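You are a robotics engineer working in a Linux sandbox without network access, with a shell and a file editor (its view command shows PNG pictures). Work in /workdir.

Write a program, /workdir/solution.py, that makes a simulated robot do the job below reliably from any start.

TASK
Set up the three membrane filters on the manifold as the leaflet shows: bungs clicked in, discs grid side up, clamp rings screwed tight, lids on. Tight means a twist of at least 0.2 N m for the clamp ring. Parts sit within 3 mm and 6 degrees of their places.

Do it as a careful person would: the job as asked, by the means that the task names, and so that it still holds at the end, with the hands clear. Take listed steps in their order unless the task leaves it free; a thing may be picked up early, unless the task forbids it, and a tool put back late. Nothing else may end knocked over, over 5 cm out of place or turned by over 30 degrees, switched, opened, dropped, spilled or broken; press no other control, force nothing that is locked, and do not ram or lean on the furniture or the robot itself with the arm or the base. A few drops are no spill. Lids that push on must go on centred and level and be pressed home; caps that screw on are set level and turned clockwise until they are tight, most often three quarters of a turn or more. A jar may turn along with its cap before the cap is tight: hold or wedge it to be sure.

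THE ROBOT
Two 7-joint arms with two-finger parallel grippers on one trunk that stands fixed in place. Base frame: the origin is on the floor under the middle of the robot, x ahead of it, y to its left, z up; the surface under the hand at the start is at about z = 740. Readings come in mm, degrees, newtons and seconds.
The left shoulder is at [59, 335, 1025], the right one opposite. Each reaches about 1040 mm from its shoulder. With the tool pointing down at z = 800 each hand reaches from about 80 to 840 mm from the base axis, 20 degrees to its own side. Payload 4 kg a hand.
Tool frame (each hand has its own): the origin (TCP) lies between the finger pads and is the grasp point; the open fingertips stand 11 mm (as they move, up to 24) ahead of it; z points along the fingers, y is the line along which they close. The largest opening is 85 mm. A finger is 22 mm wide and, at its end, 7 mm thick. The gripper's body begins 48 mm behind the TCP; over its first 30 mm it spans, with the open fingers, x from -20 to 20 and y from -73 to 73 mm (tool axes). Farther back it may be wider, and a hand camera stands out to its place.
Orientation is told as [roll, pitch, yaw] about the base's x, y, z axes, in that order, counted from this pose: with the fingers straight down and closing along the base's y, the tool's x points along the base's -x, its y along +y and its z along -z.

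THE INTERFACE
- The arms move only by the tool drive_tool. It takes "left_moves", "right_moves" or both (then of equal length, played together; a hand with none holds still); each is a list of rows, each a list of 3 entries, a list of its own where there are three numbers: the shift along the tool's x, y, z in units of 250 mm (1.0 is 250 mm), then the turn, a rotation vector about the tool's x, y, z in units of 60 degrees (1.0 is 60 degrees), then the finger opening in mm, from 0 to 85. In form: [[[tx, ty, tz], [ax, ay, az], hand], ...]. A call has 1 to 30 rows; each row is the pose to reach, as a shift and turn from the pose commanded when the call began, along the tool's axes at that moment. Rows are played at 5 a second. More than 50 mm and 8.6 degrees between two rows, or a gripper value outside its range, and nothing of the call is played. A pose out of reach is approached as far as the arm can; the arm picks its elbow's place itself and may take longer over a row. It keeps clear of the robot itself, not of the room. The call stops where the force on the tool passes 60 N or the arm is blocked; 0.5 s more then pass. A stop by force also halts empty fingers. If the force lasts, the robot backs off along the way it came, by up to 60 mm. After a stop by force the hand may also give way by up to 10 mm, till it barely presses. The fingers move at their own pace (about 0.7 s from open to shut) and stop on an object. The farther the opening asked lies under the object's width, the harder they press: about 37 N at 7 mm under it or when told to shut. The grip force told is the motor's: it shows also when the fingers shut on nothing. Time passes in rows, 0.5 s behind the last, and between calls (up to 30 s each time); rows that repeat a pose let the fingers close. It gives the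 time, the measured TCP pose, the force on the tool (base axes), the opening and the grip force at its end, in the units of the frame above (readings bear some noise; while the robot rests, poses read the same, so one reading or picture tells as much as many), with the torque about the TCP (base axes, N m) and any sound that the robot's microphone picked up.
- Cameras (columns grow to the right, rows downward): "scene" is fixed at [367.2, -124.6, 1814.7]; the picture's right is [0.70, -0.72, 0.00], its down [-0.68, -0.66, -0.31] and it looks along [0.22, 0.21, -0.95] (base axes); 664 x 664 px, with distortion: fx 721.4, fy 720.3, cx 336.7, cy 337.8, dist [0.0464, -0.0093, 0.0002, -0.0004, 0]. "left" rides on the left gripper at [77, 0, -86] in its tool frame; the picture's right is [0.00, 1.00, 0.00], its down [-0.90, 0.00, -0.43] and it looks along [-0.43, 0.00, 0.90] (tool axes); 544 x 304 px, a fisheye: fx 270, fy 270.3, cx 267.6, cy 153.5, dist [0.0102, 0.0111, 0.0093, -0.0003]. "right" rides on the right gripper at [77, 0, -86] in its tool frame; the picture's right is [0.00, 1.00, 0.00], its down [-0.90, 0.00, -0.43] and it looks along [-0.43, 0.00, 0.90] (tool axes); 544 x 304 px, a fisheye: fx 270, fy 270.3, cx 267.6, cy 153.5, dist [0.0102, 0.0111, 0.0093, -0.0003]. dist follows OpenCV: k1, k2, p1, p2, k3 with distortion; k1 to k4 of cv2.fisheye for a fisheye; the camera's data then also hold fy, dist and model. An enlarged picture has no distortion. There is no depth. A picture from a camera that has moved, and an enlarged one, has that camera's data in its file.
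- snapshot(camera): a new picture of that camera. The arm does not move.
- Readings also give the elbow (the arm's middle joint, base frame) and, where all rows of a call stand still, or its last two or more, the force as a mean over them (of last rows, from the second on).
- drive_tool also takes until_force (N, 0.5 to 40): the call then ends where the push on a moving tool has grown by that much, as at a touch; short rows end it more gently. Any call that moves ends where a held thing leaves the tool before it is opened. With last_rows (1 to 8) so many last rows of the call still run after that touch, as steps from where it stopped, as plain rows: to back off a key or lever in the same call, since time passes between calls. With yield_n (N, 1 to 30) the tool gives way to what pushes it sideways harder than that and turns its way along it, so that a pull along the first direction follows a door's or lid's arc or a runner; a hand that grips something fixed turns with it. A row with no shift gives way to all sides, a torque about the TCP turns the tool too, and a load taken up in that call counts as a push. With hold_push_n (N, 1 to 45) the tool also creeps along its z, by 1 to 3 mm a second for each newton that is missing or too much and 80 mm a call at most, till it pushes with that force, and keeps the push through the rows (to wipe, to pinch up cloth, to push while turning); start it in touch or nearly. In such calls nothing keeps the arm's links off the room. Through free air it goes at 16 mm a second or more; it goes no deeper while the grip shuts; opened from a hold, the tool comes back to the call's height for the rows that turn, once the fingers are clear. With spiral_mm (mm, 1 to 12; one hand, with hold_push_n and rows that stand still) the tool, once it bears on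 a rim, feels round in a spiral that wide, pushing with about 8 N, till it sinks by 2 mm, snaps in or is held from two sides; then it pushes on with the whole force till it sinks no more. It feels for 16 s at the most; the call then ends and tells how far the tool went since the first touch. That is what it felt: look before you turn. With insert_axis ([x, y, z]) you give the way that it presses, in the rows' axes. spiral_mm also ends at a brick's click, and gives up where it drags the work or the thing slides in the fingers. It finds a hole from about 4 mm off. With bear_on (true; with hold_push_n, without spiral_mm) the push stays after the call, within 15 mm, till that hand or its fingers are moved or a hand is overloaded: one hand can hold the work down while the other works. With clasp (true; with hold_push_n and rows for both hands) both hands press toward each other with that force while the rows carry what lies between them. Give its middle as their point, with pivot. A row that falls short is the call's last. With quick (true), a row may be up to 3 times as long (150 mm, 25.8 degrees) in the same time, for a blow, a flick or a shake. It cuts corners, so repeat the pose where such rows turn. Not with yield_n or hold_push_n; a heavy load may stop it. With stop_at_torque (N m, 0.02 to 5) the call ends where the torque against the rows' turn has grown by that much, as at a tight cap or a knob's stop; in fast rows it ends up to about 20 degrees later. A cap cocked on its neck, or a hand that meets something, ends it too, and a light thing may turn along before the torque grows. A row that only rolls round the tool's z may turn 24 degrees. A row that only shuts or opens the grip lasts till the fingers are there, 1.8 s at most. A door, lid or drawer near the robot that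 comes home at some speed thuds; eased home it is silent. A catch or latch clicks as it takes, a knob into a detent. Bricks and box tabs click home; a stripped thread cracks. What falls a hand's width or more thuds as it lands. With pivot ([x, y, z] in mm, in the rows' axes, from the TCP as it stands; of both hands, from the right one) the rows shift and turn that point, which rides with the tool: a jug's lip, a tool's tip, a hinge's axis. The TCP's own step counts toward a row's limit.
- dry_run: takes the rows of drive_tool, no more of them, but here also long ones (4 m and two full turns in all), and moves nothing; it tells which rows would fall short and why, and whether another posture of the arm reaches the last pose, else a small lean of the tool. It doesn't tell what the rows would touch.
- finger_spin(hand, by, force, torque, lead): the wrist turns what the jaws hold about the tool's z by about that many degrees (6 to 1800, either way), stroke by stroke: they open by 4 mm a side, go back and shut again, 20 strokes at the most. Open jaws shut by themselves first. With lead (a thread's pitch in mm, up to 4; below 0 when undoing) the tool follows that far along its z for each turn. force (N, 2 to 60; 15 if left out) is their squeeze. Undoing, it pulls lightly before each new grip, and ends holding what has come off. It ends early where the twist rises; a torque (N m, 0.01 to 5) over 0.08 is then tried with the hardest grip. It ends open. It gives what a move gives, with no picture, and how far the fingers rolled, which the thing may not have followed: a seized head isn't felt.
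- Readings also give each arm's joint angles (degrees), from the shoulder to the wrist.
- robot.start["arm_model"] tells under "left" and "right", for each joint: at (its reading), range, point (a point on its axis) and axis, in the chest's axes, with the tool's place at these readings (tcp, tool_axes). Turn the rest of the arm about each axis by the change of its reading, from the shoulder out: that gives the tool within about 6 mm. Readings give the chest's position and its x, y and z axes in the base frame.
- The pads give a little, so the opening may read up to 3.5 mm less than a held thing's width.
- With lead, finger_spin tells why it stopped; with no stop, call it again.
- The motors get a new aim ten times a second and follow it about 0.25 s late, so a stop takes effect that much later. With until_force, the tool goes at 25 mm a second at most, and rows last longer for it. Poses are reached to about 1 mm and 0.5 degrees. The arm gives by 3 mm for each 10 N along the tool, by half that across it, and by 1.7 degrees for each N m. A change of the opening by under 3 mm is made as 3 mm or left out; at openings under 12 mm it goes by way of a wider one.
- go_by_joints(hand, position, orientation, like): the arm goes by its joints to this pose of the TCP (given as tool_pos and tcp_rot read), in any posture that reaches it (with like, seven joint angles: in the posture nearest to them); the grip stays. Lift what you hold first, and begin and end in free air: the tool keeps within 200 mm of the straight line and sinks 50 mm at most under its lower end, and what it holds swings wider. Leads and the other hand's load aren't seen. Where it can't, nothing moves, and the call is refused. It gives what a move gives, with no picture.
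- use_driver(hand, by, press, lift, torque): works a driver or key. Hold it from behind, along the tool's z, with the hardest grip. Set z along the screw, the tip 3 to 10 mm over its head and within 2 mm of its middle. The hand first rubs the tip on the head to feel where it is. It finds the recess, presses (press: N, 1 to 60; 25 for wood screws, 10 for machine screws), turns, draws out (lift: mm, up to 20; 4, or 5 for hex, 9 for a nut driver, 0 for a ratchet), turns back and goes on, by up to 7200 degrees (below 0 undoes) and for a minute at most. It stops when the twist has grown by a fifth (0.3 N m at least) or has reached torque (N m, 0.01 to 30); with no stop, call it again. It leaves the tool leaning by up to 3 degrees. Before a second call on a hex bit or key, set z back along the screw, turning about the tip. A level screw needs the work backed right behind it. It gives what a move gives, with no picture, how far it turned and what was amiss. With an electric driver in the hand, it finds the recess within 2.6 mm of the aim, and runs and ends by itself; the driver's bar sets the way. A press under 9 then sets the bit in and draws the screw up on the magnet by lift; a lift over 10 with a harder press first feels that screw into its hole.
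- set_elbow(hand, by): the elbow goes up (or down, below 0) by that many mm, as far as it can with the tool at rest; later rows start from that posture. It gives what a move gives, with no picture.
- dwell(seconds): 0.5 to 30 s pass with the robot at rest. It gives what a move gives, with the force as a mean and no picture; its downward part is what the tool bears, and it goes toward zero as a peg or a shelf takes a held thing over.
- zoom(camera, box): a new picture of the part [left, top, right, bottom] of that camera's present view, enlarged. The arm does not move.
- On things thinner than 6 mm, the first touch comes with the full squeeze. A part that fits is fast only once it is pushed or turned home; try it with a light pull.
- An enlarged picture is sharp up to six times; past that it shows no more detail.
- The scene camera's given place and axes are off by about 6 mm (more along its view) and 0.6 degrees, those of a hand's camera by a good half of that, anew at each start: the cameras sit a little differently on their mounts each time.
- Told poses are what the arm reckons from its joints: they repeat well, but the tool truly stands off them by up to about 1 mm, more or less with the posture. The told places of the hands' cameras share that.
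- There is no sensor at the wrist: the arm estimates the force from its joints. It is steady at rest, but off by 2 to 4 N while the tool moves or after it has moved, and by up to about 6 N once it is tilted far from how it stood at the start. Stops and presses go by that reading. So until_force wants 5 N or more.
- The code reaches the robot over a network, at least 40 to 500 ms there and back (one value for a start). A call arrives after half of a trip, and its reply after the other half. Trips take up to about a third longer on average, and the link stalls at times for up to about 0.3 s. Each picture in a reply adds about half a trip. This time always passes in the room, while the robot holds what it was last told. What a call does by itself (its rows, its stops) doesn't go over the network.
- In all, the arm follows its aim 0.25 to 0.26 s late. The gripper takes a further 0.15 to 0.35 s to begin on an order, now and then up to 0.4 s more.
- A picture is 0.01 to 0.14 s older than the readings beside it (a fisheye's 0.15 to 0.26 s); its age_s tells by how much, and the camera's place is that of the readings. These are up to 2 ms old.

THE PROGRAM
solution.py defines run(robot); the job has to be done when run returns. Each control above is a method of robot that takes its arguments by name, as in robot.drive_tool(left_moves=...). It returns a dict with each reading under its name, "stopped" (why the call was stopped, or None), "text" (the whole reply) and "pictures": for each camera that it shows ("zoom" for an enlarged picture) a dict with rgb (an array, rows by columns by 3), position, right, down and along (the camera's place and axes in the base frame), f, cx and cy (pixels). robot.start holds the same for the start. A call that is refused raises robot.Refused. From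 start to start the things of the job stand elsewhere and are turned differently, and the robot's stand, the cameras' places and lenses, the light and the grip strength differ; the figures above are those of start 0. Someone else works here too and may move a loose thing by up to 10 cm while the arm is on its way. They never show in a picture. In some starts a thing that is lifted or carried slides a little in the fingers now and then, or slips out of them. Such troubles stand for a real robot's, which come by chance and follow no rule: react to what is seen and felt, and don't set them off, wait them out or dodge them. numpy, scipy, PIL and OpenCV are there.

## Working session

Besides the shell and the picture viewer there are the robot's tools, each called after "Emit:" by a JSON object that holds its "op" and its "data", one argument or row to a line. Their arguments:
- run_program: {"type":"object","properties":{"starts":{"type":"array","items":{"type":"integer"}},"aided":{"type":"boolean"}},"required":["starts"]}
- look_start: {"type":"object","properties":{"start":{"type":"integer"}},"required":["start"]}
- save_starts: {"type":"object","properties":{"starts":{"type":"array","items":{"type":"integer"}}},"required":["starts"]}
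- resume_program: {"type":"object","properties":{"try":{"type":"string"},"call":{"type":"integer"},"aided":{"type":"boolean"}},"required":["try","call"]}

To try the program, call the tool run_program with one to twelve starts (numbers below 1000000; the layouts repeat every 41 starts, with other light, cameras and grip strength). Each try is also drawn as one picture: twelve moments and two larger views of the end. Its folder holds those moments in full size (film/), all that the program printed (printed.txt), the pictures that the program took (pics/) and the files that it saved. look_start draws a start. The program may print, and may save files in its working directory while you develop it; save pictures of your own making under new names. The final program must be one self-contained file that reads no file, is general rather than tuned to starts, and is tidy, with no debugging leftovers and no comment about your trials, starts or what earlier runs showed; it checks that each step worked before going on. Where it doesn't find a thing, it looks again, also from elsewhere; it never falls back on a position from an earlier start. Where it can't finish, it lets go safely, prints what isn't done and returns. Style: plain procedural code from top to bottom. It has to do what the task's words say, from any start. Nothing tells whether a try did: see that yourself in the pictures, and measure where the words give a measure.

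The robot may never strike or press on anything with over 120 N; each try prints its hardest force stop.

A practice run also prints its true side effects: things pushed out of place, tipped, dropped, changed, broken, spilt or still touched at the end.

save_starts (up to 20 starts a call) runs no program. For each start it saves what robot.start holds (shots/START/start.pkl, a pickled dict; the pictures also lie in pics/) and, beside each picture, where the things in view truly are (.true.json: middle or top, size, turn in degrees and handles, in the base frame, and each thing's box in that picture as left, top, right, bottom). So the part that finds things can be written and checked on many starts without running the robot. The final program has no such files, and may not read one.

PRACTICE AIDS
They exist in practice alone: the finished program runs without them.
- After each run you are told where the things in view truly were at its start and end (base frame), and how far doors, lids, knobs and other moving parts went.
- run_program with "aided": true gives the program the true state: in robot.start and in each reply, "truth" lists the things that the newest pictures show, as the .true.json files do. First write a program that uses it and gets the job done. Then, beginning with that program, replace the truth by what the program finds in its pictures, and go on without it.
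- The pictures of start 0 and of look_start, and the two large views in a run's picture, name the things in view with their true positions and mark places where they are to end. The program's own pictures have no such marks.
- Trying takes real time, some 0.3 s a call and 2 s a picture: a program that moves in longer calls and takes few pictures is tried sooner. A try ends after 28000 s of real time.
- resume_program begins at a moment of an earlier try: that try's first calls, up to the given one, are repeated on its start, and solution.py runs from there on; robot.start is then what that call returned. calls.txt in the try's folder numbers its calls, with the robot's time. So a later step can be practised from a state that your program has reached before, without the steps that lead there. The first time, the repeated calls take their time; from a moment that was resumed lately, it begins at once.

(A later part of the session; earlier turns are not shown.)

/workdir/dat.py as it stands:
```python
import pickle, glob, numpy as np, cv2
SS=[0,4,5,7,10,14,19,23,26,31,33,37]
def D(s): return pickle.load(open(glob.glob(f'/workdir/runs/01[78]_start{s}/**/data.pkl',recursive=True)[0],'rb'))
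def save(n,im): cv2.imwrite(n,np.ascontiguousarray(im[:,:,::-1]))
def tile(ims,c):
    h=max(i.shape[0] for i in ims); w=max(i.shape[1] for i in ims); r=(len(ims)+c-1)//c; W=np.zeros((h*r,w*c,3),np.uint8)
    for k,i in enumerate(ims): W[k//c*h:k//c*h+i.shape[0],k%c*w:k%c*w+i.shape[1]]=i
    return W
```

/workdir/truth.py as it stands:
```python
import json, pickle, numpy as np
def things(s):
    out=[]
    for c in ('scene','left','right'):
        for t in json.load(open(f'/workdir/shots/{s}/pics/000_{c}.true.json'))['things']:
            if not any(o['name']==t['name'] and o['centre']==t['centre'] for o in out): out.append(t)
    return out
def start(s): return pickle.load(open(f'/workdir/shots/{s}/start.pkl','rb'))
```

```bash
cd /workdir && python -c "
from truth import *
for s in range(40):
    T=things(s); m=[t for t in T if 'manifold' in t['name']][0]
    H=[(int(t['centre'][0]),int(t['centre'][1]),int(t['foot_top_z'][1]),t['tilt']) for t in T if 'holder' in t['name']]
    Dd=[(int(t['centre'][0]),int(t['centre'][1]),t['tilt']) for t in T if 'disc' in t['name']]
    print(s,[int(c) for c in m['centre'][:2]],m['yaw'],H,Dd,[ (t['name'],t['tilt']) for t in T if t['tilt'] and 'holder' not in t['name']])
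"
```

```text
0 [759, 8] -86.0 [(691, 467, 798, 0), (472, 458, 798, 0), (567, 453, 798, 0)] [(482, 297, 0), (553, 293, 0), (625, 289, 0)] []
1 [520, 105] -89.0 [(269, 438, 798, 0), (447, 410, 798, 0), (559, 346, 798, 0)] [(266, 262, 0), (338, 269, 0), (409, 275, 0)] []
2 [546, 102] -90.0 [(276, 223, 798, 0), (352, 450, 798, 0), (569, 358, 798, 0)] [(255, 300, 0), (327, 297, 0), (399, 293, 0)] []
3 [542, 140] -84.0 [(285, 422, 798, 0), (477, 451, 798, 0), (544, 364, 803, 0)] [(250, 279, 0), (322, 279, 0), (394, 279, 0)] []
4 [559, 118] -95.0 [(401, 425, 803, 0), (362, 510, 798, 0), (603, 506, 798, 180)] [(359, 339, 0), (431, 335, 0), (503, 331, 0)] []
5 [629, 105] -91.0 [(587, 445, 798, 0), (436, 454, 798, 0), (752, 366, 798, 180)] [(349, 281, 0), (421, 275, 0), (493, 268, 0)] []
6 [581, 128] -86.0 [(603, 477, 798, 0), (467, 488, 798, 0), (651, 390, 798, 0)] [(329, 312, 0), (401, 312, 0), (473, 312, 0)] []
7 [633, 116] -86.0 [(658, 376, 798, 0), (396, 372, 803, 0), (487, 457, 798, 0)] [(355, 264, 0), (426, 277, 0), (497, 290, 0)] []
8 [532, 211] -85.0 [(530, 564, 798, 0), (408, 197, 798, 0), (541, 476, 798, 0)] [(270, 400, 0), (342, 391, 0), (413, 383, 0)] []
9 [548, 147] 96.0 [(251, 361, 803, 0), (333, 467, 798, 0), (522, 381, 798, 0)] [(266, 281, 0), (338, 284, 0), (410, 288, 0)] []
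10 [570, 122] -90.0 [(625, 432, 798, 0), (381, 514, 798, 0), (300, 505, 798, 0)] [(323, 340, 0), (395, 340, 0), (467, 340, 0)] []
11 [593, 172] -87.0 [(669, 412, 798, 0), (323, 499, 798, 0), (410, 409, 803, 0)] [(346, 310, 0), (418, 307, 0), (490, 304, 0)] []
12 [583, 166] -95.0 [(306, 250, 798, 0), (370, 509, 798, 0), (561, 405, 798, 0)] [(323, 340, 0), (395, 340, 0), (467, 340, 0)] []
13 [635, 119] -90.0 [(396, 445, 798, 0), (683, 364, 798, 0), (565, 445, 798, 0)] [(348, 288, 0), (419, 296, 0), (491, 305, 0)] []
14 [644, 127] -82.0 [(653, 372, 798, 0), (419, 167, 798, 0), (489, 457, 798, 180)] [(380, 302, 0), (452, 297, 0), (524, 291, 0)] []
15 [521, 65] -96.0 [(283, 439, 798, 0), (377, 366, 803, 0), (313, 211, 798, 0)] [(319, 287, 0), (391, 282, 0), (462, 277, 0)] []
16 [618, 100] -90.0 [(391, 437, 798, 0), (561, 452, 798, 0), (664, 366, 798, 0)] [(347, 265, 0), (419, 267, 0), (490, 268, 0)] []
17 [545, 75] -87.0 [(285, 391, 798, 0), (423, 372, 803, 0), (458, 464, 798, 0)] [(284, 288, 0), (356, 287, 0), (428, 285, 0)] []
18 [540, 104] -92.0 [(399, 463, 798, 180), (250, 220, 798, 0), (567, 350, 798, 0)] [(273, 290, 0), (345, 290, 0), (417, 290, 0)] []
19 [659, 85] -91.0 [(380, 454, 798, 180), (550, 467, 798, 0), (710, 358, 798, 180)] [(374, 261, 0), (446, 269, 0), (518, 277, 0)] []
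20 [584, 163] -91.0 [(321, 410, 803, 0), (622, 398, 798, 0), (590, 492, 798, 0)] [(314, 342, 0), (386, 340, 0), (457, 338, 0)] []
21 [650, 92] -86.0 [(357, 419, 798, 0), (738, 423, 798, 0), (520, 443, 798, 0)] [(349, 306, 0), (419, 293, 0), (490, 279, 0)] []
22 [519, 94] -90.0 [(457, 463, 798, 0), (346, 426, 798, 0), (574, 429, 798, 0)] [(275, 301, 0), (347, 294, 0), (419, 288, 0)] []
23 [758, 120] -90.0 [(556, 459, 798, 0), (490, 150, 798, 0), (772, 402, 798, 0)] [(513, 307, 0), (584, 294, 0), (655, 281, 0)] []
24 [593, 204] -94.0 [(320, 470, 803, 0), (627, 474, 798, 0), (446, 547, 798, 0)] [(303, 368, 0), (375, 375, 0), (447, 382, 0)] []
25 [533, 90] -89.0 [(329, 445, 798, 0), (622, 415, 798, 0), (548, 402, 798, 0)] [(268, 299, 0), (338, 286, 0), (409, 274, 0)] []
26 [483, 70] 89.0 [(242, 403, 798, 0), (543, 382, 798, 0), (576, 54, 798, 0)] [(265, 285, 0), (337, 293, 0), (408, 300, 0)] []
27 [532, 170] 81.0 [(568, 447, 798, 0), (374, 165, 798, 0), (388, 562, 798, 0)] [(304, 403, 0), (375, 393, 0), (447, 382, 0)] []
28 [531, 103] -84.0 [(318, 449, 798, 0), (462, 468, 798, 0), (657, 365, 798, 0)] [(273, 290, 0), (345, 290, 0), (417, 290, 0)] []
29 [508, 170] -77.0 [(286, 551, 798, 0), (529, 539, 798, 0), (387, 537, 798, 0)] [(275, 388, 0), (346, 396, 0), (418, 405, 0)] []
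30 [637, 92] -99.0 [(344, 360, 798, 0), (494, 450, 798, 0), (660, 328, 798, 0)] [(370, 280, 0), (442, 283, 0), (513, 286, 0)] []
31 [721, 131] 92.0 [(636, 446, 798, 0), (552, 441, 798, 0), (787, 415, 798, 0)] [(460, 301, 0), (532, 292, 0), (603, 282, 0)] []
32 [579, 166] -91.0 [(467, 498, 798, 0), (470, 208, 798, 0), (343, 215, 798, 0)] [(307, 319, 0), (378, 305, 0), (449, 292, 0)] []
33 [745, 99] -92.0 [(484, 365, 803, 0), (845, 336, 798, 0), (519, 198, 798, 0)] [(454, 279, 0), (526, 281, 0), (598, 283, 0)] []
34 [541, 100] -95.0 [(245, 440, 798, 0), (420, 444, 798, 0), (555, 419, 798, 0)] [(250, 283, 0), (322, 283, 0), (394, 284, 0)] []
35 [586, 89] -84.0 [(527, 445, 798, 0), (621, 325, 798, 0), (632, 414, 798, 0)] [(332, 274, 0), (404, 285, 0), (475, 295, 0)] []
36 [530, 139] 89.0 [(576, 407, 798, 0), (382, 428, 798, 0), (467, 442, 798, 0)] [(289, 296, 0), (361, 298, 0), (433, 301, 0)] []
37 [549, 124] -90.0 [(274, 461, 798, 0), (530, 340, 798, 0), (635, 369, 798, 0)] [(302, 264, 0), (374, 268, 0), (446, 271, 0)] []
38 [646, 86] -89.0 [(519, 214, 798, 0), (721, 366, 798, 0), (620, 419, 798, 0)] [(352, 291, 0), (423, 299, 0), (495, 307, 0)] []
39 [546, 75] -94.0 [(296, 372, 803, 0), (328, 449, 798, 0), (440, 465, 798, 0)] [(289, 280, 0), (360, 290, 0), (431, 299, 0)] []
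```

```bash
cd /workdir && python -c "
from dat import *
ims=[]
for s in [4,7,10,19]:
    d=D(s)
    ims+= [cv2.resize(c['pic']['rgb'],(260,260)) for c in d['close'] if c['kind'] in ('holder','disc','socket')][:6]
save('m1.png',tile(ims,6))
d=D(4); save('m2.png',tile([p[0]['rgb'] for p in d['survey']],3))
print({k:(v if k!='rgb' else v.shape) for k,v in d['close'][0]['pic'].items()})
print({k:(v if k!='rgb' else v.shape) for k,v in d['survey'][0][0].items()})
"
```

```text
{'position': array([386.8, 130.4, 933.9]), 'right': array([ 0.5411, -0.8409, -0.0011]), 'down': array([-0.8369, -0.5386,  0.0979]), 'along': array([-0.0829, -0.0521, -0.9952]), 'f': 981.1, 'cx': 276.2, 'cy': 126.0, 'age_s': 0.233, 'rgb': (544, 544, 3)}
{'position': array([ 476.7,  319.6, 1126.9]), 'right': array([-7.e-04, -1.e+00,  9.e-04]), 'down': array([-0.9011,  0.001 ,  0.4335]), 'along': array([-4.335e-01, -5.000e-04, -9.011e-01]), 'f': 270.0, 'cx': 267.6, 'cy': 153.5, 'fy': 270.3, 'dist': array([ 0.0102,  0.0111,  0.0093, -0.0003]), 'model': 'fisheye', 'age_s': 0.244, 'rgb': (304, 544, 3)}
```

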